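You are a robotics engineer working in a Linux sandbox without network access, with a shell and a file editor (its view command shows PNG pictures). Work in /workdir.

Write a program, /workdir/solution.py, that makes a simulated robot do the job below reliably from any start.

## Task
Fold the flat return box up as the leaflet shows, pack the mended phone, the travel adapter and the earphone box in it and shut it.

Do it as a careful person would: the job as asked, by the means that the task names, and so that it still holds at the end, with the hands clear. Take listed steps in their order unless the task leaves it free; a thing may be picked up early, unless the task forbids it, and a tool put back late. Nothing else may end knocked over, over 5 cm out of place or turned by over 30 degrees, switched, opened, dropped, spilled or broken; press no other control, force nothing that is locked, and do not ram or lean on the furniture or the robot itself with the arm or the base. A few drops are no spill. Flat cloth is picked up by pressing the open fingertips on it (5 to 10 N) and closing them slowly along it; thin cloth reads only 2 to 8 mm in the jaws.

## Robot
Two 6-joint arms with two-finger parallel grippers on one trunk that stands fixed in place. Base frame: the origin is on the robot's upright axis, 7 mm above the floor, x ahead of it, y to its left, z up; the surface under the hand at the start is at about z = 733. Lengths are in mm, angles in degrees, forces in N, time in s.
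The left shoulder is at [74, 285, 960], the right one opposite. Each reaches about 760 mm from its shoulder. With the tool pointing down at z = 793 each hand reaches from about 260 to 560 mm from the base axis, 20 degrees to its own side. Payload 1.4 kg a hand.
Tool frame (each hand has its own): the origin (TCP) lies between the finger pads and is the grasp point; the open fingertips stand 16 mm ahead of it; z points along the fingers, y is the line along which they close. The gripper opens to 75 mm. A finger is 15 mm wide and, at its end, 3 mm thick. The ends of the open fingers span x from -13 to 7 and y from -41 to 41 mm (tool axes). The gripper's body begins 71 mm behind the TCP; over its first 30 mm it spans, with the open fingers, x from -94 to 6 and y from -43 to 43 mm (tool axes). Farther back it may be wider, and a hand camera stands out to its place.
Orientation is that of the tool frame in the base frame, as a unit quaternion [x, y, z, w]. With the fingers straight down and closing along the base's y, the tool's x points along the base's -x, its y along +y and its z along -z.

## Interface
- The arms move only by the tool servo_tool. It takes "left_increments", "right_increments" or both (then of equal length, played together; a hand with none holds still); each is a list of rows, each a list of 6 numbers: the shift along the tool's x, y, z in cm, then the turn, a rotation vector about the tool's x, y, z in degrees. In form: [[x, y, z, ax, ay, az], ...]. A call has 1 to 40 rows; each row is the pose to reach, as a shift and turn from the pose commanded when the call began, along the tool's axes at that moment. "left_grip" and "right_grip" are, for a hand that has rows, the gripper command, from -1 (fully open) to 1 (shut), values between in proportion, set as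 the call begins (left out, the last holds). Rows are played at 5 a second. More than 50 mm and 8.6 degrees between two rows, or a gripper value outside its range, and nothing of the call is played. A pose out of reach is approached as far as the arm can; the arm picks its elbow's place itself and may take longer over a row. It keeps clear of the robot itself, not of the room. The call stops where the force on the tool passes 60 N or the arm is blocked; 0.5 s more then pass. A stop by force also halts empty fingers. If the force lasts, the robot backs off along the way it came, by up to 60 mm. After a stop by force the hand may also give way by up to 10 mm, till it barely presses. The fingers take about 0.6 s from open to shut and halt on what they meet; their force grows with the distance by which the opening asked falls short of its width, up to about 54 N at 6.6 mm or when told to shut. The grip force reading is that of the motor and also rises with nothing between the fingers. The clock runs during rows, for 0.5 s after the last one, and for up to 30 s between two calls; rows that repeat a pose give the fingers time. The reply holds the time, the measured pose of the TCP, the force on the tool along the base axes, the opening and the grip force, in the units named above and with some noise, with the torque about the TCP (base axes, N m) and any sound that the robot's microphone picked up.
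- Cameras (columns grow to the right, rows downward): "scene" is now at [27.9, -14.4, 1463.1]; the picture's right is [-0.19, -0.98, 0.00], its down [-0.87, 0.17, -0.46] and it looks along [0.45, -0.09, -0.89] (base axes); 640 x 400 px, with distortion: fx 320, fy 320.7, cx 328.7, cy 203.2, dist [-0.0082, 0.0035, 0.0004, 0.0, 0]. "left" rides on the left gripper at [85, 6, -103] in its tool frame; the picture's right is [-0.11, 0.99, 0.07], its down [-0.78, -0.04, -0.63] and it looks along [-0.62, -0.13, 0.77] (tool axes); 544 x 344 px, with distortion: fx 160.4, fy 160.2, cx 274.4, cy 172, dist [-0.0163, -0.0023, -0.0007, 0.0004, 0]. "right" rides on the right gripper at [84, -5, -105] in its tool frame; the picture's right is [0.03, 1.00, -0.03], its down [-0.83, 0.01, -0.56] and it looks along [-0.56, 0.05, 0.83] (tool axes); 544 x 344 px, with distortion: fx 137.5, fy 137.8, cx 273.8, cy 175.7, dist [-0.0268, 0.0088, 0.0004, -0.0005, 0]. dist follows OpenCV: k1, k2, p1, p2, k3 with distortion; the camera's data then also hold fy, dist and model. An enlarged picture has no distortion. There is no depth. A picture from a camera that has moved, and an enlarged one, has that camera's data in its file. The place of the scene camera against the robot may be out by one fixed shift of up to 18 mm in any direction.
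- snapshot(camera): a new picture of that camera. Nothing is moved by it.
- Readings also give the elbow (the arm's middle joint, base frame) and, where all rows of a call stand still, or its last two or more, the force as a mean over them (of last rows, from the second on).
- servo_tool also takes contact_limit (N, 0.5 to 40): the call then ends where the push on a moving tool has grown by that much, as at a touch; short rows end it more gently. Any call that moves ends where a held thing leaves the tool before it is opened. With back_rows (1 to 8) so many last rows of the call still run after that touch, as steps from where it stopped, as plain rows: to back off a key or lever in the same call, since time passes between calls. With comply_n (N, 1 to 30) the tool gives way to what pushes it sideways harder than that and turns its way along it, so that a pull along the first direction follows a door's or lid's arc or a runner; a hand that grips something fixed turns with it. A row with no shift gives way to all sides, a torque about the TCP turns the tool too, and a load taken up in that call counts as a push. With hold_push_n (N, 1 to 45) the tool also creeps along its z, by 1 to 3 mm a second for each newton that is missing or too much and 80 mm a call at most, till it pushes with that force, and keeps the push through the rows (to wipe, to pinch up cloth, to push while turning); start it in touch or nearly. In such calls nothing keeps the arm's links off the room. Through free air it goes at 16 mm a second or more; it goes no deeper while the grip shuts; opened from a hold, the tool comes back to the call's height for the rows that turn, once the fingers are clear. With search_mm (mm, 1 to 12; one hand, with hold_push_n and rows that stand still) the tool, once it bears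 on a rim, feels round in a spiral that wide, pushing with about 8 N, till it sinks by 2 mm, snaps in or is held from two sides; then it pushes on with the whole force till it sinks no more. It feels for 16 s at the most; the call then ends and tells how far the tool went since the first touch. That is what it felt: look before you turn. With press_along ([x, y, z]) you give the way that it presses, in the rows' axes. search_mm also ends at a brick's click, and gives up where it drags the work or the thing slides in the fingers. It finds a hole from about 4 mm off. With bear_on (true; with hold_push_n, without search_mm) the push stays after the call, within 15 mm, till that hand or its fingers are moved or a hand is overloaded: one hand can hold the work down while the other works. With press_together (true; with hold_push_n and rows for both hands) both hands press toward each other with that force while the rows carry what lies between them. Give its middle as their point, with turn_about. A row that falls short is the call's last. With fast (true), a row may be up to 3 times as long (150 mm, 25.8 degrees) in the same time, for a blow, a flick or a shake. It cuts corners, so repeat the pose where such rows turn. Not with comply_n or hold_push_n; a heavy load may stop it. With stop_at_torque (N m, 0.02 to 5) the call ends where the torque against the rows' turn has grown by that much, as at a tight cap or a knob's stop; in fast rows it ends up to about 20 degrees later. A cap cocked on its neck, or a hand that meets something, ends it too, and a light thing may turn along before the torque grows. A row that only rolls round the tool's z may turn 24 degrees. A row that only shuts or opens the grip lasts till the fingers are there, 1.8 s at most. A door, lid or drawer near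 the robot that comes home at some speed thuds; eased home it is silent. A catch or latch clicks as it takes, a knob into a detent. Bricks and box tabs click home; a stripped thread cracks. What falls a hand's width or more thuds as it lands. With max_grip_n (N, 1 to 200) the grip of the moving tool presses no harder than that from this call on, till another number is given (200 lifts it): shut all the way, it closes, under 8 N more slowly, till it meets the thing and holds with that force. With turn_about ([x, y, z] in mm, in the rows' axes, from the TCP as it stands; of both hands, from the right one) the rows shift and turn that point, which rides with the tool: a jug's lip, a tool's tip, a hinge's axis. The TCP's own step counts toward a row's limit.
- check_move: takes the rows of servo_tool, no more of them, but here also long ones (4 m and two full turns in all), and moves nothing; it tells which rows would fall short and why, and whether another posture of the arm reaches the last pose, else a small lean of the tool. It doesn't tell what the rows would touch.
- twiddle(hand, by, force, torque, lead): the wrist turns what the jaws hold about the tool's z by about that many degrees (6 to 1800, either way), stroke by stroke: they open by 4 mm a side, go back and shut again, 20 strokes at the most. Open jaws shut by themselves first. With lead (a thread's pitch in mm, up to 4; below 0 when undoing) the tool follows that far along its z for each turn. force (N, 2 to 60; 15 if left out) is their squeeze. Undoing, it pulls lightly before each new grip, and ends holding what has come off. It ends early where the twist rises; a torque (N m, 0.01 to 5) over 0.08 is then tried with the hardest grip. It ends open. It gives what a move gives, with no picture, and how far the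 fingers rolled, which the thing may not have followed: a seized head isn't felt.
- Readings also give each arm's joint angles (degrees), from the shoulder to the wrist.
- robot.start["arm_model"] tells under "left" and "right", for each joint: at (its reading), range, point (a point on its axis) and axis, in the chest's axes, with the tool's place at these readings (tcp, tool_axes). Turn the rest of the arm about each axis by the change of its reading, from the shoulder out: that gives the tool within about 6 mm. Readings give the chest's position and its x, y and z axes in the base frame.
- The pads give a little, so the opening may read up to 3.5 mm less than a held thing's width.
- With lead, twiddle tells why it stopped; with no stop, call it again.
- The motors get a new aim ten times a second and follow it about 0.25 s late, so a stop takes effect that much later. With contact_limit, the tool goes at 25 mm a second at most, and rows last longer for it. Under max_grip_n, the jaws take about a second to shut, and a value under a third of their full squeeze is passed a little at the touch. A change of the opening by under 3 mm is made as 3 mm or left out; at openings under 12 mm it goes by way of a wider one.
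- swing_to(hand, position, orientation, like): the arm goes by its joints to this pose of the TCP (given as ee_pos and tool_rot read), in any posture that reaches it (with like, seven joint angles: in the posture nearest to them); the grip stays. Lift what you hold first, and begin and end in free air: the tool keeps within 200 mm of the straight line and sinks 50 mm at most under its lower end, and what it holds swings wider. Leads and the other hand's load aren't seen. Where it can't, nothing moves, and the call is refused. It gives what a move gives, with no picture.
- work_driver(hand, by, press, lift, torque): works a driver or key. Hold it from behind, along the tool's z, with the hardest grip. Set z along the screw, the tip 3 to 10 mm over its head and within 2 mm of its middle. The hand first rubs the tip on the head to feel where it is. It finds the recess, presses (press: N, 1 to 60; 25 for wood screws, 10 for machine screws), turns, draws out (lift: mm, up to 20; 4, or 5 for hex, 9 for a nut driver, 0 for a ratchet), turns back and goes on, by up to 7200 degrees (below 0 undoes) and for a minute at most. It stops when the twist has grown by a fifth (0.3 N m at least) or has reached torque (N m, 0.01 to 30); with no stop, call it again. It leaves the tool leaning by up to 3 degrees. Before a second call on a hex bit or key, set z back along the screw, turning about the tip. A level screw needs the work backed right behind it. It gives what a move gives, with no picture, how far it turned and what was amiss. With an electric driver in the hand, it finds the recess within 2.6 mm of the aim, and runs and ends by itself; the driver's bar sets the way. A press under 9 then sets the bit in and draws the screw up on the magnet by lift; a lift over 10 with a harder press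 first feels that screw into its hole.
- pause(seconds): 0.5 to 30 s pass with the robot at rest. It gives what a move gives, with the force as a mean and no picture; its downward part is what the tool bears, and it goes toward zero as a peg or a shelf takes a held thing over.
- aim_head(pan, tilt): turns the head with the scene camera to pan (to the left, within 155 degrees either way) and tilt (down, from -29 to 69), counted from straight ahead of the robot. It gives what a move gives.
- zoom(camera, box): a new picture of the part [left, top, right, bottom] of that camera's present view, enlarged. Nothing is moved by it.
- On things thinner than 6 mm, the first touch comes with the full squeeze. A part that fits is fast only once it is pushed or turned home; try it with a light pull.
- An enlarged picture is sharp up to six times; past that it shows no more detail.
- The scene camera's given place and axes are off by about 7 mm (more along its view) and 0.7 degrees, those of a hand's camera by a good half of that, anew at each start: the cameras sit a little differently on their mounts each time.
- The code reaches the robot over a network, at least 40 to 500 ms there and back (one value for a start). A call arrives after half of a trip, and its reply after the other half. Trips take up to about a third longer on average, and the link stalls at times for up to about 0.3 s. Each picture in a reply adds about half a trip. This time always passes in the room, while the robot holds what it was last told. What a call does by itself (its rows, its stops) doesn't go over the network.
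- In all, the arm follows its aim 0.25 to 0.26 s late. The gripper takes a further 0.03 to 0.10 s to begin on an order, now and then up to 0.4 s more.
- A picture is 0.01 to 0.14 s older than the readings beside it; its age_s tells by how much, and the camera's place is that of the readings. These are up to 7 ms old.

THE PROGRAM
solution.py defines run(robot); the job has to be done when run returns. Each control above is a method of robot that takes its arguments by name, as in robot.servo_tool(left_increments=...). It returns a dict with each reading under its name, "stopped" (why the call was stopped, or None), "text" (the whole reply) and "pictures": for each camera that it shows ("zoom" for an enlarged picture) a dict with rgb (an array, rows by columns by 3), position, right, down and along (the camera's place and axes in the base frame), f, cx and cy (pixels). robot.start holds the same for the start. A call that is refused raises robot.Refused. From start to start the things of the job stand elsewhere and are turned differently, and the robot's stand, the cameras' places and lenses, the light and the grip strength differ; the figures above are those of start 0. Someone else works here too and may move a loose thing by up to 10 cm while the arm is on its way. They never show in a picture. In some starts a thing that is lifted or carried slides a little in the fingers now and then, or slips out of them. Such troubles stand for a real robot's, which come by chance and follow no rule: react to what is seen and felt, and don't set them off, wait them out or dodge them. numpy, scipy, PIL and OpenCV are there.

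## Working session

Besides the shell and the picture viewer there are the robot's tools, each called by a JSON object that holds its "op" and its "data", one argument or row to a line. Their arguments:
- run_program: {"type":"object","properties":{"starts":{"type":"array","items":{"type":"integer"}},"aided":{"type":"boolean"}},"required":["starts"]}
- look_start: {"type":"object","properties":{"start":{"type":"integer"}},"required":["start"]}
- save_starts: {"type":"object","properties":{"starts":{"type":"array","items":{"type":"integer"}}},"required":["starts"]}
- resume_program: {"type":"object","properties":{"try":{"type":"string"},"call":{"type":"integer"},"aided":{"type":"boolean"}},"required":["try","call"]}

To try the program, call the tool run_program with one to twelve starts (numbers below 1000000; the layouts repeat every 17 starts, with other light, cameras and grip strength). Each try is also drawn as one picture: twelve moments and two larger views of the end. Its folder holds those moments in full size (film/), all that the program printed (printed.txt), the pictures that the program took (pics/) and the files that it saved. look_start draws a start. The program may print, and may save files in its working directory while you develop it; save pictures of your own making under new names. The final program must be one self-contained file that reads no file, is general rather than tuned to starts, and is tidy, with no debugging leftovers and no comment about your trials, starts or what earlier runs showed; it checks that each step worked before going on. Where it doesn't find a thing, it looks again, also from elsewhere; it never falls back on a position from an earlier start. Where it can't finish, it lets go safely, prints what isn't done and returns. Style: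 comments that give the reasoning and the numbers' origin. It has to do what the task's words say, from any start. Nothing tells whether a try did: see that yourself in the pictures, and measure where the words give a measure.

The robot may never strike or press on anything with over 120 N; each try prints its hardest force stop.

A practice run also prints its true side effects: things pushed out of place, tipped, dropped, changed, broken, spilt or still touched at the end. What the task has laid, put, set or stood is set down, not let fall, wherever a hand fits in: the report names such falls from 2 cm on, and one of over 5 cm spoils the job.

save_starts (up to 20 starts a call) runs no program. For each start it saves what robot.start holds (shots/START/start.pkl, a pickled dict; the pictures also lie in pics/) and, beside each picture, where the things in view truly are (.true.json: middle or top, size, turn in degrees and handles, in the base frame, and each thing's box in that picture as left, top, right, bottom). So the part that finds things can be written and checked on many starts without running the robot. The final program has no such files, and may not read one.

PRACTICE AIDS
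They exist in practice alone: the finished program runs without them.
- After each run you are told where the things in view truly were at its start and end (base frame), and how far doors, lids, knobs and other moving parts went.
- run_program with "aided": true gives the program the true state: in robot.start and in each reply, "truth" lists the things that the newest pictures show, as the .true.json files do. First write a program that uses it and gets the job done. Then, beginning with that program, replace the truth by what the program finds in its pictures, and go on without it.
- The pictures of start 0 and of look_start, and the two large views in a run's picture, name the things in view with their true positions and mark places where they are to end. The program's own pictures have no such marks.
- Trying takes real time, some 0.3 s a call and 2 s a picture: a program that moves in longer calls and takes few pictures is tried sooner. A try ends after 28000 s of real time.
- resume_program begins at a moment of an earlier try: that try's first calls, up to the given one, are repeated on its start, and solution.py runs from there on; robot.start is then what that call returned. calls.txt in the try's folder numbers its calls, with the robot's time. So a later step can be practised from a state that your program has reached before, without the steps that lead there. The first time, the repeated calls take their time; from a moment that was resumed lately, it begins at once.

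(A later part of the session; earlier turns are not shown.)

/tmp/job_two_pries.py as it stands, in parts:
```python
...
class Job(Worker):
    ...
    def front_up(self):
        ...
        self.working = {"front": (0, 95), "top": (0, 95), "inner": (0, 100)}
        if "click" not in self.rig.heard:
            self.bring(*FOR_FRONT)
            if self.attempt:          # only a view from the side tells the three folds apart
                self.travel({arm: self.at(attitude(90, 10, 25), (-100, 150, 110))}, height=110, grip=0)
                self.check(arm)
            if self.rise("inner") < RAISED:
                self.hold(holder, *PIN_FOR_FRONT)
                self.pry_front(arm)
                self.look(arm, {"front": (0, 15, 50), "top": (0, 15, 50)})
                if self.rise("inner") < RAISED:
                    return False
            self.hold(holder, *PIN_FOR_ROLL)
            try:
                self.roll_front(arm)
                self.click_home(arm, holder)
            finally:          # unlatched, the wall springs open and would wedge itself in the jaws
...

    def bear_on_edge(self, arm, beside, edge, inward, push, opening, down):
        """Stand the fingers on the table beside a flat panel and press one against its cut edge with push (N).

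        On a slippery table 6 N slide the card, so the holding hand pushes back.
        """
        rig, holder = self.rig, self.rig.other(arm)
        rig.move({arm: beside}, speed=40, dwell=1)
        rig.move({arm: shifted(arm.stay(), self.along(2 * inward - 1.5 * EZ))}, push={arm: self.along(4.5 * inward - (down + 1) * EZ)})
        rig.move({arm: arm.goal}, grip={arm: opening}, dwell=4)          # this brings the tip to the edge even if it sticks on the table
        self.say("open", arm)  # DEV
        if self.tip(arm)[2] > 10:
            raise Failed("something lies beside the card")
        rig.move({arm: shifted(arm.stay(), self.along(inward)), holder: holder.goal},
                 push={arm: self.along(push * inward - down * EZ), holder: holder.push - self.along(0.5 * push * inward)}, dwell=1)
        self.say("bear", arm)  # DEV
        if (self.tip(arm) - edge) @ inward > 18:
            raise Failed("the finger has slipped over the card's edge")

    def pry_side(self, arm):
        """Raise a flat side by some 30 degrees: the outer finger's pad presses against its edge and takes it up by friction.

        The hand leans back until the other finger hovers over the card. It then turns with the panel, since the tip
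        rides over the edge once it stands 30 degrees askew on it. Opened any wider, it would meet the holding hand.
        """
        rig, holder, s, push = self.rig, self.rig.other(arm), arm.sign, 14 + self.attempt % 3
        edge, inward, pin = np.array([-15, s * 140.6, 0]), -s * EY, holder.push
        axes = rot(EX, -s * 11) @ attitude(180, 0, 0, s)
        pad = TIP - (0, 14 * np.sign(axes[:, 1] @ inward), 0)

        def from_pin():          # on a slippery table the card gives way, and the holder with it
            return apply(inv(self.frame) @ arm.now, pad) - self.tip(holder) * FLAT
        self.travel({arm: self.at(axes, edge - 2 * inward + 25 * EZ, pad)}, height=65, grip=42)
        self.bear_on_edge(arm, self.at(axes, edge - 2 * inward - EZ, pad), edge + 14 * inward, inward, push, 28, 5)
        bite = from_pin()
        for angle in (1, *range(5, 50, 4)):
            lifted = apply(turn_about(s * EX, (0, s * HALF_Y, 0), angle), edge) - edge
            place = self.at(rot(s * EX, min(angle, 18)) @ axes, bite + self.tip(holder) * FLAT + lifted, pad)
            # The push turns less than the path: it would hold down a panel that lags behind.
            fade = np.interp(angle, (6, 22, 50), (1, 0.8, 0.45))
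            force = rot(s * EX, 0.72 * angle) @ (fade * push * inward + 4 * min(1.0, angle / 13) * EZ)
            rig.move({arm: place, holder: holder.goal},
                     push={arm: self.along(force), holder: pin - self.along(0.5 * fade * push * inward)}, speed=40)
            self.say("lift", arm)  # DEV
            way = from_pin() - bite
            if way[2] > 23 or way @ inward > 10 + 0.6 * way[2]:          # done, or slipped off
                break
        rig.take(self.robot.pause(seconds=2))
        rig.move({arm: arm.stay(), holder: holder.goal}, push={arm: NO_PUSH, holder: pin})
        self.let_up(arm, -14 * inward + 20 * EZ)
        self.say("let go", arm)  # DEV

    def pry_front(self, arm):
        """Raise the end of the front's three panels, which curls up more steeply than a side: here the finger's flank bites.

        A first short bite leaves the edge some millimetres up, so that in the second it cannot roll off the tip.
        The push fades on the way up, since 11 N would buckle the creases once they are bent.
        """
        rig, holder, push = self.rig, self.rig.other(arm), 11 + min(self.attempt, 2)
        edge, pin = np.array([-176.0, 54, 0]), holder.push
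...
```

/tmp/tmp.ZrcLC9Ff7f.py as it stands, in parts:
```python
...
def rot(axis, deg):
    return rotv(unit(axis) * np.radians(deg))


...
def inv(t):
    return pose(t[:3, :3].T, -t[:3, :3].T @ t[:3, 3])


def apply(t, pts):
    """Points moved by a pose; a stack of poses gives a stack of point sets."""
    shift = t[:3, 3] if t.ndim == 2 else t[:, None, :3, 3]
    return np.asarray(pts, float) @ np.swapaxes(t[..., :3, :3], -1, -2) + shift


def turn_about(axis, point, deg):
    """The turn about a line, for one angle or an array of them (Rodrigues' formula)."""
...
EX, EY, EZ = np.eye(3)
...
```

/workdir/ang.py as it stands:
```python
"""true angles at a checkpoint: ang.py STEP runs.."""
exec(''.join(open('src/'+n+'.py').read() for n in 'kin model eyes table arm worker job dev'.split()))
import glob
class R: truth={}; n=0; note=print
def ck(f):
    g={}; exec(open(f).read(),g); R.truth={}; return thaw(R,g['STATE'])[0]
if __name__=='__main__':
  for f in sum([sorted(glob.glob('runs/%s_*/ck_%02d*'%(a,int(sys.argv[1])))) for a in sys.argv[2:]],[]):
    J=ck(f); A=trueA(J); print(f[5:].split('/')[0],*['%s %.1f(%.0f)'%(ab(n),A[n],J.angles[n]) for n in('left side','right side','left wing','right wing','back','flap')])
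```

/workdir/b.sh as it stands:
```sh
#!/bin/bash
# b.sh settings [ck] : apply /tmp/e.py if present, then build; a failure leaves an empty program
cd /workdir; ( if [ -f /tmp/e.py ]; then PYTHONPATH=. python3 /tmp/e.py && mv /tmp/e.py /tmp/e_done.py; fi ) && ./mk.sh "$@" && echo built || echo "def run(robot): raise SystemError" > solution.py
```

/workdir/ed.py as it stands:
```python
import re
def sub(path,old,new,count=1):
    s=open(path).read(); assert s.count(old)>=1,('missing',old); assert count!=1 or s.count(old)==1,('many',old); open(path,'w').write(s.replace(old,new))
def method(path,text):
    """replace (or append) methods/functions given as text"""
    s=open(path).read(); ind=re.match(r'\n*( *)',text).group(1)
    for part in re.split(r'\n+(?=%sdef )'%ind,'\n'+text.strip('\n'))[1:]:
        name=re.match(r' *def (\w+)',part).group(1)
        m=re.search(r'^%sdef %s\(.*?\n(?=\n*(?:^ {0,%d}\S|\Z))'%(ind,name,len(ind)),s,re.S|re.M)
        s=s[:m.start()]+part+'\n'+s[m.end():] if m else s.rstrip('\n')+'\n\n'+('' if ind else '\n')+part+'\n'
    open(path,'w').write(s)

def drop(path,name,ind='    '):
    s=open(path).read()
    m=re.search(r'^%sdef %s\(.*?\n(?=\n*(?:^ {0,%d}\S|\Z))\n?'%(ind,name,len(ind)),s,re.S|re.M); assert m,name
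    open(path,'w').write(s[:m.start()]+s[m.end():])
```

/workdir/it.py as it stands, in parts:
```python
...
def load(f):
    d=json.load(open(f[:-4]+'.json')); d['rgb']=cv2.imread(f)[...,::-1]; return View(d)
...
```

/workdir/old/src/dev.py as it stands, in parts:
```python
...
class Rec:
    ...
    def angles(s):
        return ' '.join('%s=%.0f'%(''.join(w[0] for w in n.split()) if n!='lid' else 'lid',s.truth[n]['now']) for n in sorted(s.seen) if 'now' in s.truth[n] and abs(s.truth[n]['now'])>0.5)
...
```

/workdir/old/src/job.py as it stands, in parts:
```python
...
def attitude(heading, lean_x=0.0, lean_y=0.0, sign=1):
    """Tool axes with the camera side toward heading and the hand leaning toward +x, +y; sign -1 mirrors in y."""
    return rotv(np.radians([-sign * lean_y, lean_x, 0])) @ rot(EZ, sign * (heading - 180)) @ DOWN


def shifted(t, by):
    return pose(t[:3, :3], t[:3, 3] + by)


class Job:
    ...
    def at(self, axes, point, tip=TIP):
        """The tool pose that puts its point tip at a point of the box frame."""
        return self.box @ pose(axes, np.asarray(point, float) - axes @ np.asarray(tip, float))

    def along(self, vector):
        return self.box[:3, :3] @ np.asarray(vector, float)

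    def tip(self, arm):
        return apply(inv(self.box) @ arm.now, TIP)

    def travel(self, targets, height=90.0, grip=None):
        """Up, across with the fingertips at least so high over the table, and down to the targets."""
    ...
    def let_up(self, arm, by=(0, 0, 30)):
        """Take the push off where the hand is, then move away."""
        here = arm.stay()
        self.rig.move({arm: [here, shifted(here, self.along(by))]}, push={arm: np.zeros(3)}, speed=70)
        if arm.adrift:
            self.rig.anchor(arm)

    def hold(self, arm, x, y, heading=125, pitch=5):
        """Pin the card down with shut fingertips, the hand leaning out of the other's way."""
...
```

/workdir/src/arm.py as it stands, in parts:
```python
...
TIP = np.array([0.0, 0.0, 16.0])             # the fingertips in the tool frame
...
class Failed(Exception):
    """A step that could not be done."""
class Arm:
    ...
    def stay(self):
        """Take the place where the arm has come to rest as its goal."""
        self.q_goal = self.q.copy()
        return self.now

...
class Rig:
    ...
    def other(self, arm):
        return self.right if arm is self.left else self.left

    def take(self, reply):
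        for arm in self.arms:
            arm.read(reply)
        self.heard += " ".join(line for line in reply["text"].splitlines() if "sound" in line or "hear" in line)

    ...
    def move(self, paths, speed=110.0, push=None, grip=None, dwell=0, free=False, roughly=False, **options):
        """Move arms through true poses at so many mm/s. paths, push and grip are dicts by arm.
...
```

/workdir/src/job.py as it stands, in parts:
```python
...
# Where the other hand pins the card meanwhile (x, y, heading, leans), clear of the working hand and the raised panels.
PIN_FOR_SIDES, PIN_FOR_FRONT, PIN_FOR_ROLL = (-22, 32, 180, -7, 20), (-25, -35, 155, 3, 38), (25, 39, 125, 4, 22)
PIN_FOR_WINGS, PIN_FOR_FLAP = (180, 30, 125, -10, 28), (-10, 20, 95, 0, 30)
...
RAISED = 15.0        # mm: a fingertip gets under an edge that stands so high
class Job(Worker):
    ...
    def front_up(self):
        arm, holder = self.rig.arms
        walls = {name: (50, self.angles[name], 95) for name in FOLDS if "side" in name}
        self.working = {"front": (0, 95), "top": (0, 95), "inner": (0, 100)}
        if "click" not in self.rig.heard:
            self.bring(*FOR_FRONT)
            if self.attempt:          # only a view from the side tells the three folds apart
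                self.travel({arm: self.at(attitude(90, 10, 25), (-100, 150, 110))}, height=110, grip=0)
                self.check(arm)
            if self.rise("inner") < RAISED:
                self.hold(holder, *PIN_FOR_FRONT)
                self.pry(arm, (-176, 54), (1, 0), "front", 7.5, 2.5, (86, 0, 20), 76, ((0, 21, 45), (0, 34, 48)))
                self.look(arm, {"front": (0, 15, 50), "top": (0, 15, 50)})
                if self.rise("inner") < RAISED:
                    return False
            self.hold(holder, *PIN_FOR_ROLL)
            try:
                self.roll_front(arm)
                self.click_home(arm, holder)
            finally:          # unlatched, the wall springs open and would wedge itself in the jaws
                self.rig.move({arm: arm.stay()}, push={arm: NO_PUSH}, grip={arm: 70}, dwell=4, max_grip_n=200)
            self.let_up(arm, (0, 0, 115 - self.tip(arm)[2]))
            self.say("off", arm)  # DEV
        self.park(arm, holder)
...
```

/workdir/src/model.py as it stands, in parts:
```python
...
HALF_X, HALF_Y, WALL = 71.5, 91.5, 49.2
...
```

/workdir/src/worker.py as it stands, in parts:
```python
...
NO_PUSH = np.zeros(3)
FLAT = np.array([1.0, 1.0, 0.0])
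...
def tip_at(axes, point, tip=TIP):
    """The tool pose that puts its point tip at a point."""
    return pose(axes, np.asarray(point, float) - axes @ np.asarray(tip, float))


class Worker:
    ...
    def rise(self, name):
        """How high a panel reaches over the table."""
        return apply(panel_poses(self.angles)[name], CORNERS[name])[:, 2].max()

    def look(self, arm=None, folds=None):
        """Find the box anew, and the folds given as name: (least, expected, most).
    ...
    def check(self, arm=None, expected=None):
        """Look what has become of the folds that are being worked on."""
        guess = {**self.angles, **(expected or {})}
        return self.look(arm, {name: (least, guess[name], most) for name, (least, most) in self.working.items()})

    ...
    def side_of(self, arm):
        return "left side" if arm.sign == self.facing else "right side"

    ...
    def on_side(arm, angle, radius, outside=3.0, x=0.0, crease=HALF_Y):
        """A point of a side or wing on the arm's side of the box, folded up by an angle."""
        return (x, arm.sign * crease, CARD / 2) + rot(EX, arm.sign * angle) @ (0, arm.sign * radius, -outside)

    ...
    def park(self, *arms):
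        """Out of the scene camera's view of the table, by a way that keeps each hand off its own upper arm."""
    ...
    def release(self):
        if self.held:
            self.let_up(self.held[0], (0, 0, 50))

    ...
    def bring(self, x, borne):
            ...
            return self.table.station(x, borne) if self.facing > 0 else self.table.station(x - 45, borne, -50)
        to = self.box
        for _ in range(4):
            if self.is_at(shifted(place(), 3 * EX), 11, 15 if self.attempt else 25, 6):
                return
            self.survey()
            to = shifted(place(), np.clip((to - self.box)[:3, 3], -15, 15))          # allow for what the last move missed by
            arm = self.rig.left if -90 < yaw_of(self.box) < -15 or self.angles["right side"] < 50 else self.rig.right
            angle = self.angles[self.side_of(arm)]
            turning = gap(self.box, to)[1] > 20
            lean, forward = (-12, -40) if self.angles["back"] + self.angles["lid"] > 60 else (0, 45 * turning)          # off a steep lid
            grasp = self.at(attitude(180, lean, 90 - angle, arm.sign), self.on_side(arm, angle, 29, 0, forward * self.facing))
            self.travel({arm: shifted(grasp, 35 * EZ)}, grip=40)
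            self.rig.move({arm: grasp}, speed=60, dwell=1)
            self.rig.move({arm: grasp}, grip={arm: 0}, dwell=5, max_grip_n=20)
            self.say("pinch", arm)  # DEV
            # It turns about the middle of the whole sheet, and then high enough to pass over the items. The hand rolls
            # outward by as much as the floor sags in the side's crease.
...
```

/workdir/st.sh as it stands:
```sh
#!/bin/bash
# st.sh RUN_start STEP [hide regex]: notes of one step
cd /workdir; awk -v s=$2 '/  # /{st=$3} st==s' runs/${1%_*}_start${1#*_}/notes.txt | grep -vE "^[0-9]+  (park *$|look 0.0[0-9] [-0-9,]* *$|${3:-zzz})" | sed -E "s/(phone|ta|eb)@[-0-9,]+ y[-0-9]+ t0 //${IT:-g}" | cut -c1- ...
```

```bash
cd /workdir && cp /tmp/job_two_pries.py src/job.py && cat > /tmp/e.py <<'E'
from ed import *
drop('src/job.py','pry_front'); drop('src/job.py','bear_on_edge')
method('src/job.py','''    def pry_side(self, arm):
        """Raise a flat side by some 30 degrees: the outer finger's pad presses against its edge and takes it up by friction.

        The hand leans back until the other finger hovers over the card. It then turns with the panel, since the tip
        rides over the edge once it stands 30 degrees askew on it. Opened any wider, it would meet the holding hand.
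        """
        rig, holder, s, push = self.rig, self.rig.other(arm), arm.sign, 14 + self.attempt % 3
        edge, inward, axes = np.array([-15, s * 140.6, 0]), -s * EY, attitude(180, 0, 11, s)
        pad = TIP + (0, s * 14, 0)
        pin, brace = holder.push, self.along(-0.5 * push * inward)          # on a slippery table 6 N slide the card

        def from_pin():          # if the card gives way, the holder goes with it
            return apply(inv(self.frame) @ arm.now, pad) - self.tip(holder) * FLAT
        self.travel({arm: self.at(axes, edge - 2 * inward + 25 * EZ, pad)}, height=65, grip=42)
        rig.move({arm: self.at(axes, edge - 2 * inward - EZ, pad)}, speed=40, dwell=1)
        rig.move({arm: shifted(arm.stay(), self.along(2 * inward - 2 * EZ))}, push={arm: self.along(5 * inward - 6 * EZ)})
        rig.move({arm: arm.goal}, grip={arm: 28}, dwell=3)          # this brings the tip to the edge even if it sticks on the table
        self.say("open", arm)  # DEV
        if from_pin()[2] > 8:
            raise Failed("something lies beside the card")
        rig.move({arm: shifted(arm.stay(), self.along(inward)), holder: holder.goal},
                 push={arm: self.along(push * inward - 5 * EZ), holder: pin + brace}, dwell=1)
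        self.say("bear", arm)  # DEV
        bite = from_pin()
        if (bite + self.tip(holder) - edge) @ inward > 18:
            raise Failed("the finger has slipped over the card's edge")
        for angle in (1, *range(5, 50, 4)):
            lifted = apply(turn_about(s * EX, (0, s * HALF_Y, 0), angle), edge) - edge
            place = self.at(rot(s * EX, min(angle, 18)) @ axes, bite + self.tip(holder) * FLAT + lifted, pad)
            # The push turns less than the path: it would hold down a panel that lags behind.
            fade = np.interp(angle, (6, 22, 50), (1, 0.8, 0.45))
            force = rot(s * EX, 0.72 * angle) @ (fade * push * inward + 4 * min(1.0, angle / 13) * EZ)
            rig.move({arm: place, holder: holder.goal}, push={arm: self.along(force), holder: pin + fade * brace}, speed=40)
            self.say("lift", arm)  # DEV
            way = from_pin() - bite
            if way[2] > 23 or way @ inward > 10 + 0.6 * way[2]:          # done, or slipped off
                break
        rig.take(self.robot.pause(seconds=2))
        rig.move({arm: arm.stay(), holder: holder.goal}, push={arm: NO_PUSH, holder: pin})
        self.let_up(arm, -14 * inward + 20 * EZ)
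        self.say("let go", arm)  # DEV

    def rock_on_front(self, arm):
        """Take the tray by a side and tip it forward, so that the table bends the front wall's crease a little."""
        rig, angle = self.rig, self.angles[self.side_of(arm)]
        grasp = tip_at(attitude(180, 10, 90 - angle, arm.sign), self.on_side(arm, angle, 15, 0, -25))
        path = [self.box @ turn_about(-EY, (-HALF_X, 0, 0), a) @ grasp for a in np.linspace(0, 48, 5)]
        self.release()
        self.travel({arm: shifted(path[0], 50 * EZ)}, grip=40)
        rig.move({arm: path[0]}, speed=60, dwell=1)
        rig.move({arm: path[0]}, grip={arm: 0}, dwell=5, max_grip_n=40)
        self.say("pinch", arm)  # DEV
        rig.move({arm: path[1:]}, push={arm: -3 * EZ}, speed=45, dwell=8)
        self.say("tipped", arm)  # DEV
        rig.move({arm: path[-2::-1]}, push={arm: NO_PUSH}, speed=45, dwell=1)
        self.say("back", arm)  # DEV
        rig.move({arm: path[0]}, grip={arm: 30}, dwell=3, max_grip_n=200)
        self.let_up(arm, (0, 0, 60))
''')
sub('src/job.py','''            if self.attempt:          # only a view from the side tells the three folds apart
                self.travel({arm: self.at(attitude(90, 10, 25), (-100, 150, 110))}, height=110, grip=0)
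                self.check(arm)
            if self.rise("inner") < RAISED:
                self.hold(holder, *PIN_FOR_FRONT)
                self.pry_front(arm)
                self.look(arm, {"front": (0, 15, 50), "top": (0, 15, 50)})
                if self.rise("inner") < RAISED:
                    return False
''','''            if self.attempt:
                self.look_at_front(arm)
            if self.rise("inner") < 25:
                self.rock_on_front(arm)
                self.angles["front"] = 18
                self.look_at_front(arm)
                if self.rise("inner") < 20:
                    return False
''')
method('src/job.py','''    def look_at_front(self, arm):
        """Only a view from the side tells the front's three folds apart."""
        self.travel({arm: self.at(attitude(90, 10, 25), (-100, 150, 110))}, height=110, grip=0)
        self.check(arm)
''')
sub('src/job.py','PIN_FOR_SIDES, PIN_FOR_FRONT, PIN_FOR_ROLL = (-22, 32, 180, -7, 20), (-25, -35, 155, 3, 38), (25','PIN_FOR_SIDES, PIN_FOR_ROLL = (-22, 32, 180, -7, 20), (25')
E
./b.sh "LAST=7;TRIES=1" runs/130_start95/ck_07_202.txt; cat > t_.py <<'E'
from ang import *
for s in(1,-1):
    a=rot(EX,-s*11)@attitude(180,0,0,s); print(np.abs(a-attitude(180,0,11,s)).max(), -14*np.sign(a[:,1]@(-s*EY)), s*14)
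E
python3 t_.py
```

```text
built
0.0 14.0 14
0.0 -14.0 -14
```

{"op": "resume_program", "data": {
  "try": "runs/130_start95",
  "call": 202,
  "aided": true
}}

```text
start 95: the program ran to its end; ended at 561 s after 13 calls; force stops 0; side effects: none; picture: runs/133_start95/film.png
truly, at the start (base frame, mm): flat return box middle [434.0, -66.0, 748.0], turned 84.0 degrees; mended phone middle [362.0, 169.0, 755.0], turned 157.0 degrees; flat return box inside top [432.0, -66.0, 750.0], turned 84.0 degrees; travel adapter middle [319.0, -244.0, 757.0], turned -5.0 degrees; earphone box middle [388.0, -363.0, 757.0], turned 171.0 degrees; flat return box right lid wing middle [257.0, 60.0, 748.0], turned to 0.0 degrees (shut 90.0, open 0.0); flat return box lid middle [248.0, -45.0, 748.0], turned to -0.0 degrees (shut 90.0, open 0.0); flat return box right back ear middle [352.0, 60.0, 748.0], turned to 0.0 degrees (shut 90.0, open 0.0); flat return box left back ear middle [326.0, -171.0, 748.0], turned to 0.0 degrees (shut 90.0, open 0.0); flat return box back wall middle [338.0, -55.0, 748.0], turned to -0.0 degrees (shut 90.0, open 0.0); flat return box left lid wing middle [233.0, -150.0, 748.0], turned to 0.0 degrees (shut 90.0, open 0.0); flat return box lid flap middle [162.0, -36.0, 748.0], turned to -0.0 degrees (shut 90.0, open 0.0); flat return box left side middle [421.0, -181.0, 748.0], turned to 0.0 degrees (shut 90.0, open 0.0); flat return box right side middle [447.0, 50.0, 748.0], turned to 0.0 degrees (shut 90.0, open 0.0); narrow blue plug middle [418.0, 206.0, 750.0], turned -115.0 degrees; flat return box left front ear middle [518.0, -192.0, 748.0], turned to -0.0 degrees (shut 90.0, open 0.0)
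truly, at the end (base frame, mm): flat return box middle [444.0, -41.0, 748.0], turned -91.0 degrees; mended phone middle [362.0, 169.0, 755.0], turned 157.0 degrees; flat return box inside top [445.0, -41.0, 750.0], turned -91.0 degrees; travel adapter middle [544.0, -282.0, 757.0], turned 43.0 degrees; earphone box middle [388.0, -363.0, 757.0], turned 171.0 degrees; green charging lead middle [324.0, 472.0, 749.0]; blue charging lead middle [318.0, 275.0, 749.0]; narrow green plug middle [391.0, 408.0, 750.0], turned -139.0 degrees; wide blue plug middle [417.0, 337.0, 751.0], turned -63.0 degrees; wide green plug middle [440.0, 447.0, 751.0], turned -110.0 degrees; narrow blue plug middle [418.0, 206.0, 750.0], turned -115.0 degrees; flat return box right front ear middle [373.0, -102.0, 773.0], turned to 88.2 degrees (shut 90.0, open 0.0); flat return box right side middle [441.0, -133.0, 773.0], turned to 89.2 degrees (shut 90.0, open 0.0); charger switch middle [585.0, 470.0, 809.0], slid to 0.0 (shut 0.0, open 14.0); flat return box inner wall middle [293.0, -38.0, 759.0], turned to 1.0 degrees (shut 90.0, open 0.0); flat return box wall top middle [320.0, -38.0, 754.0], turned to 0.9 degrees (shut 90.0, open 0.0)
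truly, parts that move: flat return box right lid wing turns from 90 (shut) to 0 (open) degrees: 0 at the start, 0 to 0 on the way, 0 at the end; flat return box lid turns from 90 (shut) to 0 (open) degrees: -0 at the start, -0 to -0 on the way, -0 at the end; flat return box right back ear turns from 90 (shut) to 0 (open) degrees: 0 at the start, 0 to 87 on the way, 76.2 at the end; flat return box left back ear turns from 90 (shut) to 0 (open) degrees: 0 at the start, 0 to 90.2 on the way, 89.7 at the end; flat return box back wall turns from 90 (shut) to 0 (open) degrees: -0 at the start, -1.3 to 12.2 on the way, -0 at the end; flat return box left lid wing turns from 90 (shut) to 0 (open) degrees: 0 at the start, 0 to 0 on the way, 0 at the end; flat return box lid flap turns from 90 (shut) to 0 (open) degrees: -0 at the start, -0 to -0 on the way, -0 at the end; flat return box left side turns from 90 (shut) to 0 (open) degrees: 0 at the start, 0 to 92 on the way, 91.7 at the end
```

```bash
cd /workdir && ./st.sh 133_95 7 | head -60
```

```text
202  # 7 front_up 435,-23,0
206  pinch l -28,79,14 F 0,1,4 w3 BOX -2,-13,-1 
207  tipped l -63,86,35 F 1,-1,1 w2 front=22 back=-24 rs=89 rbe=75 rock=23 BOX -36,-5,5 
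208  back l -5,69,27 F -3,2,4 w3 front=9 back=0 rock=12 BOX 17,-25,0 
213  look 0.01 -1,2,0 front 0/7 top 6/1 inner 5/1
213 AGAIN front_up it did not hold
213 GAVE UP 7 rolling the front wall over
214  park rock=0 
215  end 
```

```bash
cd /workdir && cat jq.py | head -20; python3 jq.py 133_start95 runs/130_start95/ck_07_202.txt 203 210 2>&1 | tail -12; grep -v "# DEV" src/arm.py | sed -n 1,125p
```

```text
"""jq.py RUN CKFILE a b [arm]: joints and tips per call"""
import sys,pickle
from ang import *
r=sys.argv[1].split('_'); J=ck(sys.argv[2]); J=J[0] if isinstance(J,tuple) else J
a=J.rig.right if len(sys.argv)>5 else J.rig.left
print('range',a.kin.range.round().tolist(),'err',a.errors[:6].round(1))
for n,k,rep,i in pickle.load(open(f'runs/{r[0]}_start{r[1]}/log.pkl','rb')):
    if int(sys.argv[3])<=i<=int(sys.argv[4]) and 'left_ee_pos' in rep and n=='servo_tool':
        a.read(rep); T=inv(J.box)@a.now
        print(i,len(k.get(a.name+'_increments',[])),'q',a.q.round(1),'near',I(apply(T,(6,-a.sign*a.width/2,16))),'far',I(apply(T,(6,a.sign*a.width/2,16))),'F',I(a.force),[x for x in rep if x not in ('truth','text','t','stopped') and not x.startswith(('left_','right_','chest','head'))])
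range [[-148.0, 173.0], [-88.0, 118.0], [2.0, 175.0], [-88.0, 88.0], [2.0, 178.0], [-118.0, 118.0]] err [-0.5 -0.2 -0.4  2.8  1.4 -1.6]
Traceback (most recent call last):
  File "/workdir/jq.py", line 7, in <module>
    for n,k,rep,i in pickle.load(open(f'runs/{r[0]}_start{r[1]}/log.pkl','rb')):
                                 ~~~~^^^^^^^^^^^^^^^^^^^^^^^^^^^^^^^^^^^^^^^^^
FileNotFoundError: [Errno 2] No such file or directory: 'runs/133_startstart95/log.pkl'


# ---------------------------------------------------------------- arms
DOWN = np.diag([-1.0, 1.0, -1.0])            # fingers straight down, closing along y
TIP = np.array([0.0, 0.0, 16.0])             # the fingertips in the tool frame
OPEN = 75.0
# The joints act as springs (N m per radian): a lead of J^T F / stiffness gives the force F within a fifth.
STIFFNESS = np.array([80, 80, 80, 10, 10, 10.0])
# Degrees by which a joint trails its aim through friction; first guess, refined from each free move.
FRICTION = np.array([0.3, 1.15, 0.9, 0.7, 0.55, 0.55])
# Expected size of the reading's errors: joint zeros (degrees), place of the arm's foot (mm), camera mount
# (mm, degrees) and sag (degrees per N m).
ERROR_SIZE = np.r_[[1, 1, 1, 4, 3, 3], [20] * 3, [3] * 3, [0.4] * 3, [0.01, 0.15, 0.15, 0.7, 1, 0.1]]
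ERROR_MEAN = np.r_[np.zeros(15), [0, 0.06, 0.05, 0.5, 0.9, 0]]


class Failed(Exception):
    """A step that could not be done."""


class Arm:
    """One arm: maps true poses to the motors' readings, and keeps track of what it was told."""

    adrift = False       # after a stop the commanded pose is known only to some millimetres

    def __init__(self, name, start):
        self.name = name
        self.sign = 1 if name == "left" else -1
        self.kin = Kinematics(start["arm_model"][name], np.array(start["chest position"]))
        self.errors = ERROR_MEAN.copy()
        self.sightings = []
        self.read(start)
        self.mount = inv(self.reading) @ View(start["pictures"][name]).given
        self.commanded = self.reading
        self.q_goal = self.q.copy()
        self.slide = np.zeros(6)             # -1..1: the way each joint last moved
        self.push = np.zeros(3)              # force that the fingertips are asked to exert
        self.trim = np.zeros(6)
        self.lag_sums = np.tile(np.diag([3.0, 6.0]), (6, 1, 1)), np.c_[3.0 * FRICTION, np.zeros(6)]

    def read(self, reply):
        self.reading = pose(Rotation.from_quat(reply[self.name + "_tool_rot"]).as_matrix(), reply[self.name + "_ee_pos"])
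        q = np.array(reply[self.name + "_joint angles"], float)[REAL]
        # The angles are rounded to 0.1 degrees; the position reading is finer.
        t, j = self.kin.jacobian(q)
        j = np.radians(j[:3])
        self.q = q + j.T @ np.linalg.solve(j @ j.T + 3 * np.eye(3), self.reading[:3, 3] - t[:3, 3])
        self.force = np.array(reply[self.name + "_force"], float)
        self.width = float(reply[self.name + "_width"])

    def gravity(self, q):
        """Rough torque of the arm's own weight on each joint (N m); only its shape matters."""
        t, p, a = self.kin.chain(q)
        centres = np.array([p[0], (p[1] + p[2]) / 2, (p[2] + p[3]) / 2, p[4], p[5], apply(t, (-44, 0, -95))])
        mass = np.array([0, 1.5, 1.0, 0.45, 0.4, 0.6])
        moment = np.cumsum((centres * mass[:, None])[::-1], 0)[::-1] - p * np.cumsum(mass[::-1])[::-1, None]
        return 0.00981 * (moment[:, 0] * a[:, 1] - moment[:, 1] * a[:, 0])

    def true_pose(self, q, errors=None, load=None):
        e = self.errors if errors is None else errors
        t = self.kin.forward(q + e[:6] + e[15:] * (self.gravity(q) if load is None else load))
        t[:3, 3] += e[6:9]
        return t

    def solve(self, target, near=None):
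        """Motor angles that truly put the tool at the target, or None."""
        near = self.q_goal if near is None else near
        q = self.kin.inverse(pose(target[:3, :3], target[:3, 3] - self.errors[6:9]), near + self.errors[:6])
        return None if q is None else q - self.errors[:6] - self.errors[15:] * self.gravity(q - self.errors[:6])

    def reach(self, target, near):
        """Like solve, but far out the fingers point outward as much as it takes to keep the elbow bent."""
        tip = apply(target, TIP)
        across = np.cross(tip - self.kin.point[0], EZ)
        for tilt in np.arange(0, 50, 1.5):
            q = self.solve(turn_about(across, tip, tilt) @ target, near)
            if q is not None and q[2] > 38:
                return q
        return None

    def margin(self, q):
        """Degrees to the nearest joint stop, by the reading or in truth."""
        return -90.0 if q is None else min(self.kin.margin(q), self.kin.margin(q + self.errors[:6]))

    @property
    def now(self):
        return self.true_pose(self.q)

    @property
    def goal(self):
        return self.true_pose(self.q_goal)

    def stay(self):
        """Take the place where the arm has come to rest as its goal."""
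        self.q_goal = self.q.copy()
        return self.now

    def camera(self, q):
        return self.true_pose(q) @ self.mount @ twist(self.errors[9:15])

    def lag(self):
        """Per joint: degrees lost to friction, and a constant lag."""
        return np.linalg.solve(self.lag_sums[0], self.lag_sums[1][..., None])[..., 0].T

    def friction_scale(self, q):
        """The shoulder's friction grows with its load, by about 8 percent per N m."""
        scale = np.ones(6)
        scale[1] = 1 + 0.08 * (abs(self.gravity(q)[1]) - 10)
        return scale

    def levers(self, q):
        """Metres that the fingertips move for a radian of each joint."""
        t, j = self.kin.jacobian(q)
        return (j[:3] + np.cross(j[3:].T, t[:3, :3] @ TIP).T) / 1000

    def aim(self, q, push):
        """Take q as the next goal; returns the pose to command so that the arm gets there despite friction."""
        self.slide = np.clip(self.slide + (q - self.q_goal) / 0.15, -1, 1)
        self.q_goal, self.push = q, push
        friction, constant = self.lag()
        self.q_aim = q + friction * self.friction_scale(q) * self.slide + constant + self.trim \
            + np.degrees(push @ self.levers(q) / STIFFNESS)
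        self.q_aim = np.clip(self.q_aim, self.kin.range[:, 0] + 0.7, self.kin.range[:, 1] - 0.7)
        return self.kin.forward(self.q_aim)
```

```bash
cd /workdir && python3 jq.py 133_95 runs/130_start95/ck_07_202.txt 203 210 2>&1 | tail -8; python3 - <<'E'
import pickle
for n,k,rep,i in pickle.load(open('runs/133_start95/log.pkl','rb')):
    if 204<=i<=209: print(i,rep['left_moment'],rep['stopped'],rep['text'][:0])
E
grep -v "# DEV" src/arm.py | sed -n 126,302p
```

```text
203 0 q [12.3 45.  92.5 33.7 58.3 15.7] near -9,132,29 far -9,132,29 F 2,1,0 ["right joints allow a turn about the tool's z of"]
204 16 q [31.8 66.5 41.5 84.2 92.5 33.8] near -31,69,57 far -30,108,64 F -4,2,0 ["left joints allow a turn about the tool's z of"]
205 6 q [31.9 68.9 46.9 76.4 92.5 33.9] near -32,69,12 far -31,108,20 F 1,-1,0 ["left joints allow a turn about the tool's z of"]
206 6 q [31.8 68.6 47.6 75.  89.4 33.3] near -34,77,15 far -34,80,16 F 0,1,4 ["left joints allow a turn about the tool's z of"]
207 20 q [ 46.6  27.2 117.9  14.1 119.1  47.8] near -68,84,32 far -68,87,32 F 1,-1,1 ["left joints allow a turn about the tool's z of"]
208 13 q [31.7 66.7 46.4 72.2 90.4 33.8] near -11,68,27 far -11,71,27 F -3,2,4 ["left joints allow a turn about the tool's z of"]
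209 4 q [31.7 69.1 46.3 76.5 90.7 33.6] near -32,69,14 far -32,98,19 F -1,0,0 ["left joints allow a turn about the tool's z of"]
210 6 q [31.6 63.9 41.7 84.5 90.4 33.5] near -30,68,77 far -30,97,81 F 2,-2,0 ["left joints allow a turn about the tool's z of"]
204 [-0.04, 0.02, -0.02] None 
205 [-0.05, 0.04, -0.02] None 
206 [-0.77, -0.09, 0.04] None 
207 [-0.34, 0.36, -0.03] None 
208 [-0.62, -0.52, 0.01] None 
209 [-0.01, -0.01, 0.0] None 
    def learn_friction(self, moved):
        """After a move through free air, what the joints still lack is their friction."""
        x = np.c_[self.slide * self.friction_scale(self.q), np.ones(6)]
        use = moved & (np.abs(self.q - self.q_goal) < 1.2)
        self.lag_sums[0][use] += (x[:, :, None] * x[:, None, :])[use]
        self.lag_sums[1][use] += (x * (self.q_aim - self.q)[:, None])[use]

    def calibrate(self):
        """Fit the errors to all sightings (motor angles, true camera pose, its covariance)."""
        loads = [self.gravity(s[0]) for s in self.sightings]
        # The joints' play (about 0.7 mm, 0.15 degrees at the camera) adds to each picture's own uncertainty.
        play = np.diag([0.7] * 3 + [0.15] * 3) ** 2
        white = [np.linalg.inv(np.linalg.cholesky(s[2] + play)) for s in self.sightings]

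        def residuals(z):
            e = ERROR_MEAN + z * ERROR_SIZE
            mount = self.mount @ twist(e[9:15])
            d = [inv(s[1]) @ self.true_pose(s[0], e, g) @ mount for s, g in zip(self.sightings, loads)]
            return np.array([w @ np.r_[t[:3, 3], np.degrees(cv2.Rodrigues(t[:3, :3])[0].ravel())] for w, t in zip(white, d)])

        z = (self.errors - ERROR_MEAN) / ERROR_SIZE
        for turn in range(5):
            r = residuals(z)
            weight = np.repeat(1 / (1 + (r ** 2).sum(1) / (1e6 if turn < 2 else 30)), 6)
            j = np.stack([(residuals(z + 0.01 * e) - r).ravel() / 0.01 for e in np.eye(len(z))], 1)
            z = z - np.linalg.solve(j.T @ (j * weight[:, None]) + np.eye(len(z)), j.T @ (weight * r.ravel()) + z)
        self.errors = ERROR_MEAN + z * ERROR_SIZE
        return np.sqrt((residuals(z) ** 2).mean(1))


class Rig:
    """Both arms and the cameras."""

    carrying = False

    def __init__(self, robot):
        self.robot = robot
        self.left, self.right = Arm("left", robot.start), Arm("right", robot.start)
        self.arms = (self.left, self.right)
        self.heard = ""

    def other(self, arm):
        return self.right if arm is self.left else self.left

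    def take(self, reply):
        for arm in self.arms:
            arm.read(reply)
        self.heard += " ".join(line for line in reply["text"].splitlines() if "sound" in line or "hear" in line)

    def play(self, aims, grips=None, **options):
        """Send one commanded pose per row for each arm named."""
        while aims:
            for arm, rows in aims.items():
                if arm.adrift:          # its command may lie far from the first row
                    n = int(gap(arm.commanded, rows[0])[0] / 15) + 1
                    aims[arm] = [blend(arm.commanded, rows[0], k / n) for k in range(1, n)] + rows
            count = min(40, max(len(rows) for rows in aims.values()))
            call, tracks = dict(options), {arm: [arm.commanded] + (rows + rows[-1:] * count)[:count] for arm, rows in aims.items()}
            for arm, track in tracks.items():
                steps = [inv(track[0]) @ t for t in track[1:]]
                call[arm.name + "_increments"] = [np.r_[t[:3, 3] / 10, np.degrees(rotvec_of(t[:3, :3]))].tolist() for t in steps]
                if grips and arm in grips:
                    call[arm.name + "_grip"] = float(np.clip(1 - 2 * grips[arm] / OPEN, -1, 1))
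                if any(d > 48 or a > 8.3 for d, a in map(gap, track, track[1:])):
                    call["fast"] = True      # friction leads that change sign can lengthen a row
            reply = self.robot.servo_tool(**call)
            self.take(reply)
            short = " ".join(f"{key}: {reply[key]}" for key in reply if "out of reach" in key)
            trouble = reply["stopped"] or short
            row = int((re.findall(r"row (\d+)", trouble) or [count])[0])
            for arm, track in tracks.items():          # a row that falls short is the call's last
                arm.commanded = track[row - (arm.name + " hand" in short)]
            if not trouble:
                aims = {arm: rows[count:] for arm, rows in aims.items() if len(rows) > count}
                continue
            aims = {arm: aims.get(arm, [])[row - 1:] or [arm.commanded] for arm in self.arms}
            for arm in self.arms:
                arm.adrift = True
                if reply["stopped"]:          # any stop makes both arms take their measured poses as their commands
                    arm.commanded = arm.reading
            # Card that only slid between the jaws counts as a lost load: go on from that row.
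            if self.carrying or "left the tool" not in trouble:
                for arm in self.arms:
                    arm.q_goal, arm.push = arm.q.copy(), np.zeros(3)
                raise Failed("a move was cut short: " + trouble)

    def move(self, paths, speed=110.0, push=None, grip=None, dwell=0, free=False, roughly=False, **options):
        """Move arms through true poses at so many mm/s. paths, push and grip are dicts by arm.

        push is one force, or one for each pose of the path; it stays until another is given.
        """
        aims, moved = {}, {}
        for arm, path in paths.items():
            path = [path] if isinstance(path, np.ndarray) else list(path)
            forces = np.broadcast_to(np.asarray((push or {}).get(arm, arm.push), float), (len(path), 3))
            rows, a, fa, q = [], arm.goal, arm.push, arm.q_goal
            for b, fb in zip(path, forces):
                distance, angle = gap(a, b)
                n = max(1, int(np.ceil(max(distance / (speed / 5), angle / 5, np.linalg.norm(fb - fa) / 4) - 0.01)))
                steps = np.arange(1.0, n + 1)
                if b is path[-1] and distance / n > 12:      # the soft arm overshoots a sudden halt
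                    steps = np.r_[steps[:-1], n - 0.5, n - 0.2, n - 0.06, n]
                for s in steps / n:
                    q = arm.reach(blend(a, b, s), q)
                    # On the way, a joint may wait at its stop; the roll may fall a tenth short, since it doesn't move the tips.
                    if q is None or arm.kin.margin(q * (1, 1, 1, 1, 1, 0.9)) < (0 if s == 1 and b is path[-1] and not roughly else -20):
                        raise Failed(f"the {arm.name} arm cannot reach a pose")
                    rows.append((q, fa + (fb - fa) * s))
                a, fa = b, fb
            aims[arm] = rows
        for arm, rows in aims.items():
            track = np.array([arm.q_goal] + [r[0] for r in rows])
            arm.trim = np.where(np.abs(track - track[0]).max(0) > 2, 0, arm.trim)
            last = track[-1] - track[max(0, len(track) - 4)]
            moved[arm] = (np.abs(last) > 1) & ((track[-1] - track[-2]) * np.sign(last) > 0.2)
            aims[arm] = [arm.aim(*r) for r in rows + rows[-1:] * dwell]
        self.play(aims, grip, **options)
        if free:
            for arm in aims:
                arm.learn_friction(moved[arm])

    def insist(self, arms, extra, axes=(1, 1, 1)):
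        """Push up to 5 N harder along the axes until the fingertips are at their goals; extra keeps what was added."""
        for _ in range(2):
            lack = {arm: (apply(arm.goal, TIP) - apply(arm.now, TIP)) * axes for arm in arms}
            if max(map(np.linalg.norm, lack.values())) < 4:
                return
            more = {arm: np.clip(extra[arm] + 0.2 * lack[arm], -5, 5) for arm in arms}      # an arm gives 0.28 N a mm
            self.move({arm: arm.goal for arm in arms}, push={arm: arm.push + more[arm] - extra[arm] for arm in arms}, dwell=1)
            extra.update(more)

    def follow(self, arm, goal, more=0):
        """Work against springs in a short step: add to the push what it takes to bring the fingertips to the goal."""
        for _ in range(3):
            self.move({arm: goal}, push={arm: arm.push + more}, speed=35)
            lack = apply(arm.goal, TIP) - apply(arm.now, TIP)
            if np.linalg.norm(lack) < 2.5:
                return
            levers = arm.levers(arm.q)
            more = np.clip(np.linalg.solve(levers / STIFFNESS @ levers.T, 0.8 * lack / 1000), -1.5, 1.5)

    def settle(self, arm, within=1.5):
        """In free air: nudge the joints that rest off their goal."""
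        for _ in range(3):
            if np.linalg.norm(apply(arm.now, TIP) - apply(arm.goal, TIP)) < within:
                return
            lack = arm.q_goal - arm.q
            off = np.abs(lack) > np.array([0.1, 0.1, 0.12, 0.25, 0.25, 0.5])
            same = off & (np.sign(lack) == arm.slide)
            arm.trim = np.where(same, np.clip(arm.trim + lack, -1, 1), np.where(off, 0, arm.trim))
            arm.slide = np.where(off, np.sign(lack), arm.slide)
            # A joint at rest holds half as much again as a sliding one: one row of extra lead breaks it loose.
            kick = 0.5 * FRICTION * arm.slide * off
            last = arm.aim(arm.q_goal, arm.push)
            self.play({arm: [arm.kin.forward(arm.q_aim + kick), last, last]})

    def hand_view(self, arm, box=None):
        """A picture of the hand's camera, placed by the calibrated arm."""
        if box is None:
            view = View(self.robot.snapshot(camera=arm.name)["pictures"][arm.name])
        else:
            view = View(self.robot.zoom(camera=arm.name, box=box)["pictures"]["zoom"])
        q = arm.kin.inverse(view.given @ inv(arm.mount), arm.q)
        view.q = arm.q if q is None else q
        view.pose = arm.camera(view.q)
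        return view

    def anchor(self, arm):
        """In free air: rows are relative, so restate the commanded pose by the one call that takes it whole."""
        try:
            self.take(self.robot.swing_to(hand=arm.name, position=arm.commanded[:3, 3].tolist(), like=np.insert(arm.q, 2, 0).tolist(),
                                          orientation=Rotation.from_matrix(arm.commanded[:3, :3]).as_quat().tolist()))
            arm.adrift = False
        except self.robot.Refused:
            pass
```

```bash
cd /workdir && cat > /tmp/e.py <<'E'
from ed import *
method('src/job.py','''    def rock_on_front(self):
        """Take the tray by its sides and tip it forward, so that the table starts the front wall's crease.

        That takes 0.3 N m, which is as much as one pinch holds with slippery pads: hence both hands.
        """
        rig, arms = self.rig, self.rig.arms
        paths = {}
        for arm in arms:
            angle = min(self.angles[self.side_of(arm)], 88)
            grasp = tip_at(attitude(180, 7, 90 - angle, arm.sign), self.on_side(arm, angle, 15, 0, -33))
            paths[arm] = [self.box @ turn_about(-EY, (-HALF_X, 0, 0), a) @ grasp for a in np.linspace(0, 50, 5)]
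        self.release()
        self.travel({arm: shifted(paths[arm][0], 50 * EZ) for arm in arms}, grip=40)
        rig.move({arm: paths[arm][0] for arm in arms}, speed=60, dwell=1)
        rig.move({arm: paths[arm][0] for arm in arms}, grip=dict.fromkeys(arms, 0), dwell=5, max_grip_n=40)
        self.say("pinch", arm)  # DEV
        rig.move({arm: paths[arm][1:] for arm in arms}, push=dict.fromkeys(arms, -1.5 * EZ), speed=45, dwell=8)
        self.say("tipped", arm)  # DEV
        rig.move({arm: paths[arm][-2::-1] for arm in arms}, push=dict.fromkeys(arms, NO_PUSH), speed=45, dwell=1)
        self.say("back", arm)  # DEV
        rig.move({arm: paths[arm][0] for arm in arms}, grip=dict.fromkeys(arms, 30), dwell=3, max_grip_n=200)
        rig.move({arm: shifted(arm.goal, 60 * EZ) for arm in arms})
        self.angles["front"] = 18
''')
sub('src/job.py','''                self.rock_on_front(arm)
                self.angles["front"] = 18
''','''                self.rock_on_front()
                self.park(holder)
''')
sub('src/worker.py','            angle = self.angles[self.side_of(arm)]\n','            angle = min(self.angles[self.side_of(arm)], 92)\n')
E
./b.sh "LAST=7;TRIES=1" runs/130_start95/ck_07_202.txt
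```

```text
built
```

{"op": "resume_program", "data": {
  "try": "runs/130_start95",
  "call": 202,
  "aided": true
}}

```text
start 95: the program ran to its end; ended at 634 s after 45 calls; force stops 0; side effects: none; picture: runs/134_start95/film.png
truly, at the start (base frame, mm): flat return box middle [434.0, -66.0, 748.0], turned 84.0 degrees; mended phone middle [362.0, 169.0, 755.0], turned 157.0 degrees; flat return box inside top [432.0, -66.0, 750.0], turned 84.0 degrees; travel adapter middle [319.0, -244.0, 757.0], turned -5.0 degrees; earphone box middle [388.0, -363.0, 757.0], turned 171.0 degrees; flat return box right lid wing middle [257.0, 60.0, 748.0], turned to 0.0 degrees (shut 90.0, open 0.0); flat return box lid middle [248.0, -45.0, 748.0], turned to -0.0 degrees (shut 90.0, open 0.0); flat return box right back ear middle [352.0, 60.0, 748.0], turned to 0.0 degrees (shut 90.0, open 0.0); flat return box left back ear middle [326.0, -171.0, 748.0], turned to 0.0 degrees (shut 90.0, open 0.0); flat return box back wall middle [338.0, -55.0, 748.0], turned to -0.0 degrees (shut 90.0, open 0.0); flat return box left lid wing middle [233.0, -150.0, 748.0], turned to 0.0 degrees (shut 90.0, open 0.0); flat return box lid flap middle [162.0, -36.0, 748.0], turned to -0.0 degrees (shut 90.0, open 0.0); flat return box left side middle [421.0, -181.0, 748.0], turned to 0.0 degrees (shut 90.0, open 0.0); flat return box right side middle [447.0, 50.0, 748.0], turned to 0.0 degrees (shut 90.0, open 0.0); narrow blue plug middle [418.0, 206.0, 750.0], turned -115.0 degrees; flat return box left front ear middle [518.0, -192.0, 748.0], turned to -0.0 degrees (shut 90.0, open 0.0)
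truly, at the end (base frame, mm): flat return box middle [441.0, 1.0, 748.0], turned -89.0 degrees; mended phone middle [362.0, 169.0, 755.0], turned 157.0 degrees; flat return box inside top [442.0, 1.0, 750.0], turned -89.0 degrees; travel adapter middle [544.0, -282.0, 757.0], turned 43.0 degrees; earphone box middle [388.0, -363.0, 757.0], turned 171.0 degrees; green charging lead middle [324.0, 472.0, 749.0]; blue charging lead middle [318.0, 275.0, 749.0]; narrow green plug middle [391.0, 408.0, 750.0], turned -139.0 degrees; wide blue plug middle [417.0, 337.0, 751.0], turned -63.0 degrees; wide green plug middle [440.0, 447.0, 751.0], turned -110.0 degrees; narrow blue plug middle [418.0, 206.0, 750.0], turned -115.0 degrees; charger switch middle [585.0, 470.0, 809.0], slid to 0.0 (shut 0.0, open 14.0); flat return box right front ear middle [373.0, -62.0, 772.0], turned to 89.6 degrees (shut 90.0, open 0.0); flat return box left front ear middle [372.0, 62.0, 773.0], turned to 89.6 degrees (shut 90.0, open 0.0); flat return box right side middle [442.0, -91.0, 773.0], turned to 90.3 degrees (shut 90.0, open 0.0); flat return box left side middle [440.0, 92.0, 773.0], turned to 90.1 degrees (shut 90.0, open 0.0)
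truly, parts that move: flat return box right lid wing turns from 90 (shut) to 0 (open) degrees: 0 at the start, 0 to 0 on the way, 0 at the end; flat return box lid turns from 90 (shut) to 0 (open) degrees: -0 at the start, -0.1 to 0.1 on the way, -0.1 at the end; flat return box right back ear turns from 90 (shut) to 0 (open) degrees: 0 at the start, 0 to 87 on the way, 86.9 at the end; flat return box left back ear turns from 90 (shut) to 0 (open) degrees: 0 at the start, 0 to 90.2 on the way, 90.1 at the end; flat return box back wall turns from 90 (shut) to 0 (open) degrees: -0 at the start, -0.9 to 0.8 on the way, -0 at the end; flat return box left lid wing turns from 90 (shut) to 0 (open) degrees: 0 at the start, 0 to 0 on the way, 0 at the end; flat return box lid flap turns from 90 (shut) to 0 (open) degrees: -0 at the start, -0 to -0 on the way, -0 at the end; flat return box left side turns from 90 (shut) to 0 (open) degrees: 0 at the start, 0 to 91.9 on the way, 90.1 at the end
```

```bash
cd /workdir && ./st.sh 134_95 7 | head -60
```

```text
202  # 7 front_up 435,-23,0
206  pinch r -35,-93,12 F 0,1,2 w2 ls=87 rs=88 
207  tipped r -65,-92,38 F 1,0,0 w2 front=48 back=-50 rock=49 BOX -58,-1,0 
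208  back r -33,-92,15 F -3,-1,0 w2 front=22 back=1 rock=0 
212  park BOX -3,0,-1 
215  look 0.09 -1,0,0 front 14/22 top 10/1 inner 6/1
218  hold r 22,-34,3 F -1,-6,29 
219  look 0.12 0,0,0
222  front up l -92,57,85 F -3,1,-1 front=72 top=6 inner=6 BOX 2,4,0 
223  roll l -96,57,85 F -2,0,-1 w30 front=80 BOX 2,5,0 
224  roll l -96,58,84 F -1,1,-1 w64 front=89 BOX 2,5,-1 
225  roll l -73,60,79 F -4,1,1 w64 top=23 inner=13 BOX 5,7,-1 
226  roll l -60,59,66 F -3,1,3 w64 top=48 rfe=92 BOX 5,7,-1 
227  roll l -53,58,48 F -1,-1,3 w61 top=78 BOX 5,7,-1 
228  roll l -49,58,38 F -1,0,4 w50 top=96 inner=11 ls=90 rs=90 BOX 5,7,-1 
229  roll l -46,58,33 F -3,0,6 w43 inner=16 BOX 5,8,-1 
231  roll l -52,57,20 F -3,0,6 w30 inner=47 BOX 5,8,-1 
232  roll l -56,60,9 F -2,-1,18 w25 inner=58 BOX 5,8,-1 
233  squeeze l -69,64,11 F -4,4,1 w9 top=74 inner=106 BOX 2,21,3 
238  press r -67,-56,45 F -1,-1,35 BOX 5,19,1 
239  loose l -66,65,10 F -2,1,1 w15 top=91 inner=88 BOX 5,19,1 heard: click, click
240  pressed r -66,-57,66 F 0,0,-1 BOX 5,18,2 
243  off l -70,69,113 F 0,0,-1 w70 BOX 5,18,2 
245  park BOX 5,18,2 
246  look 0.01 -1,-1,-1 ls 90/90 rs 91/90 front 89/89 top 89/91 inner 88/88
247  end 
```

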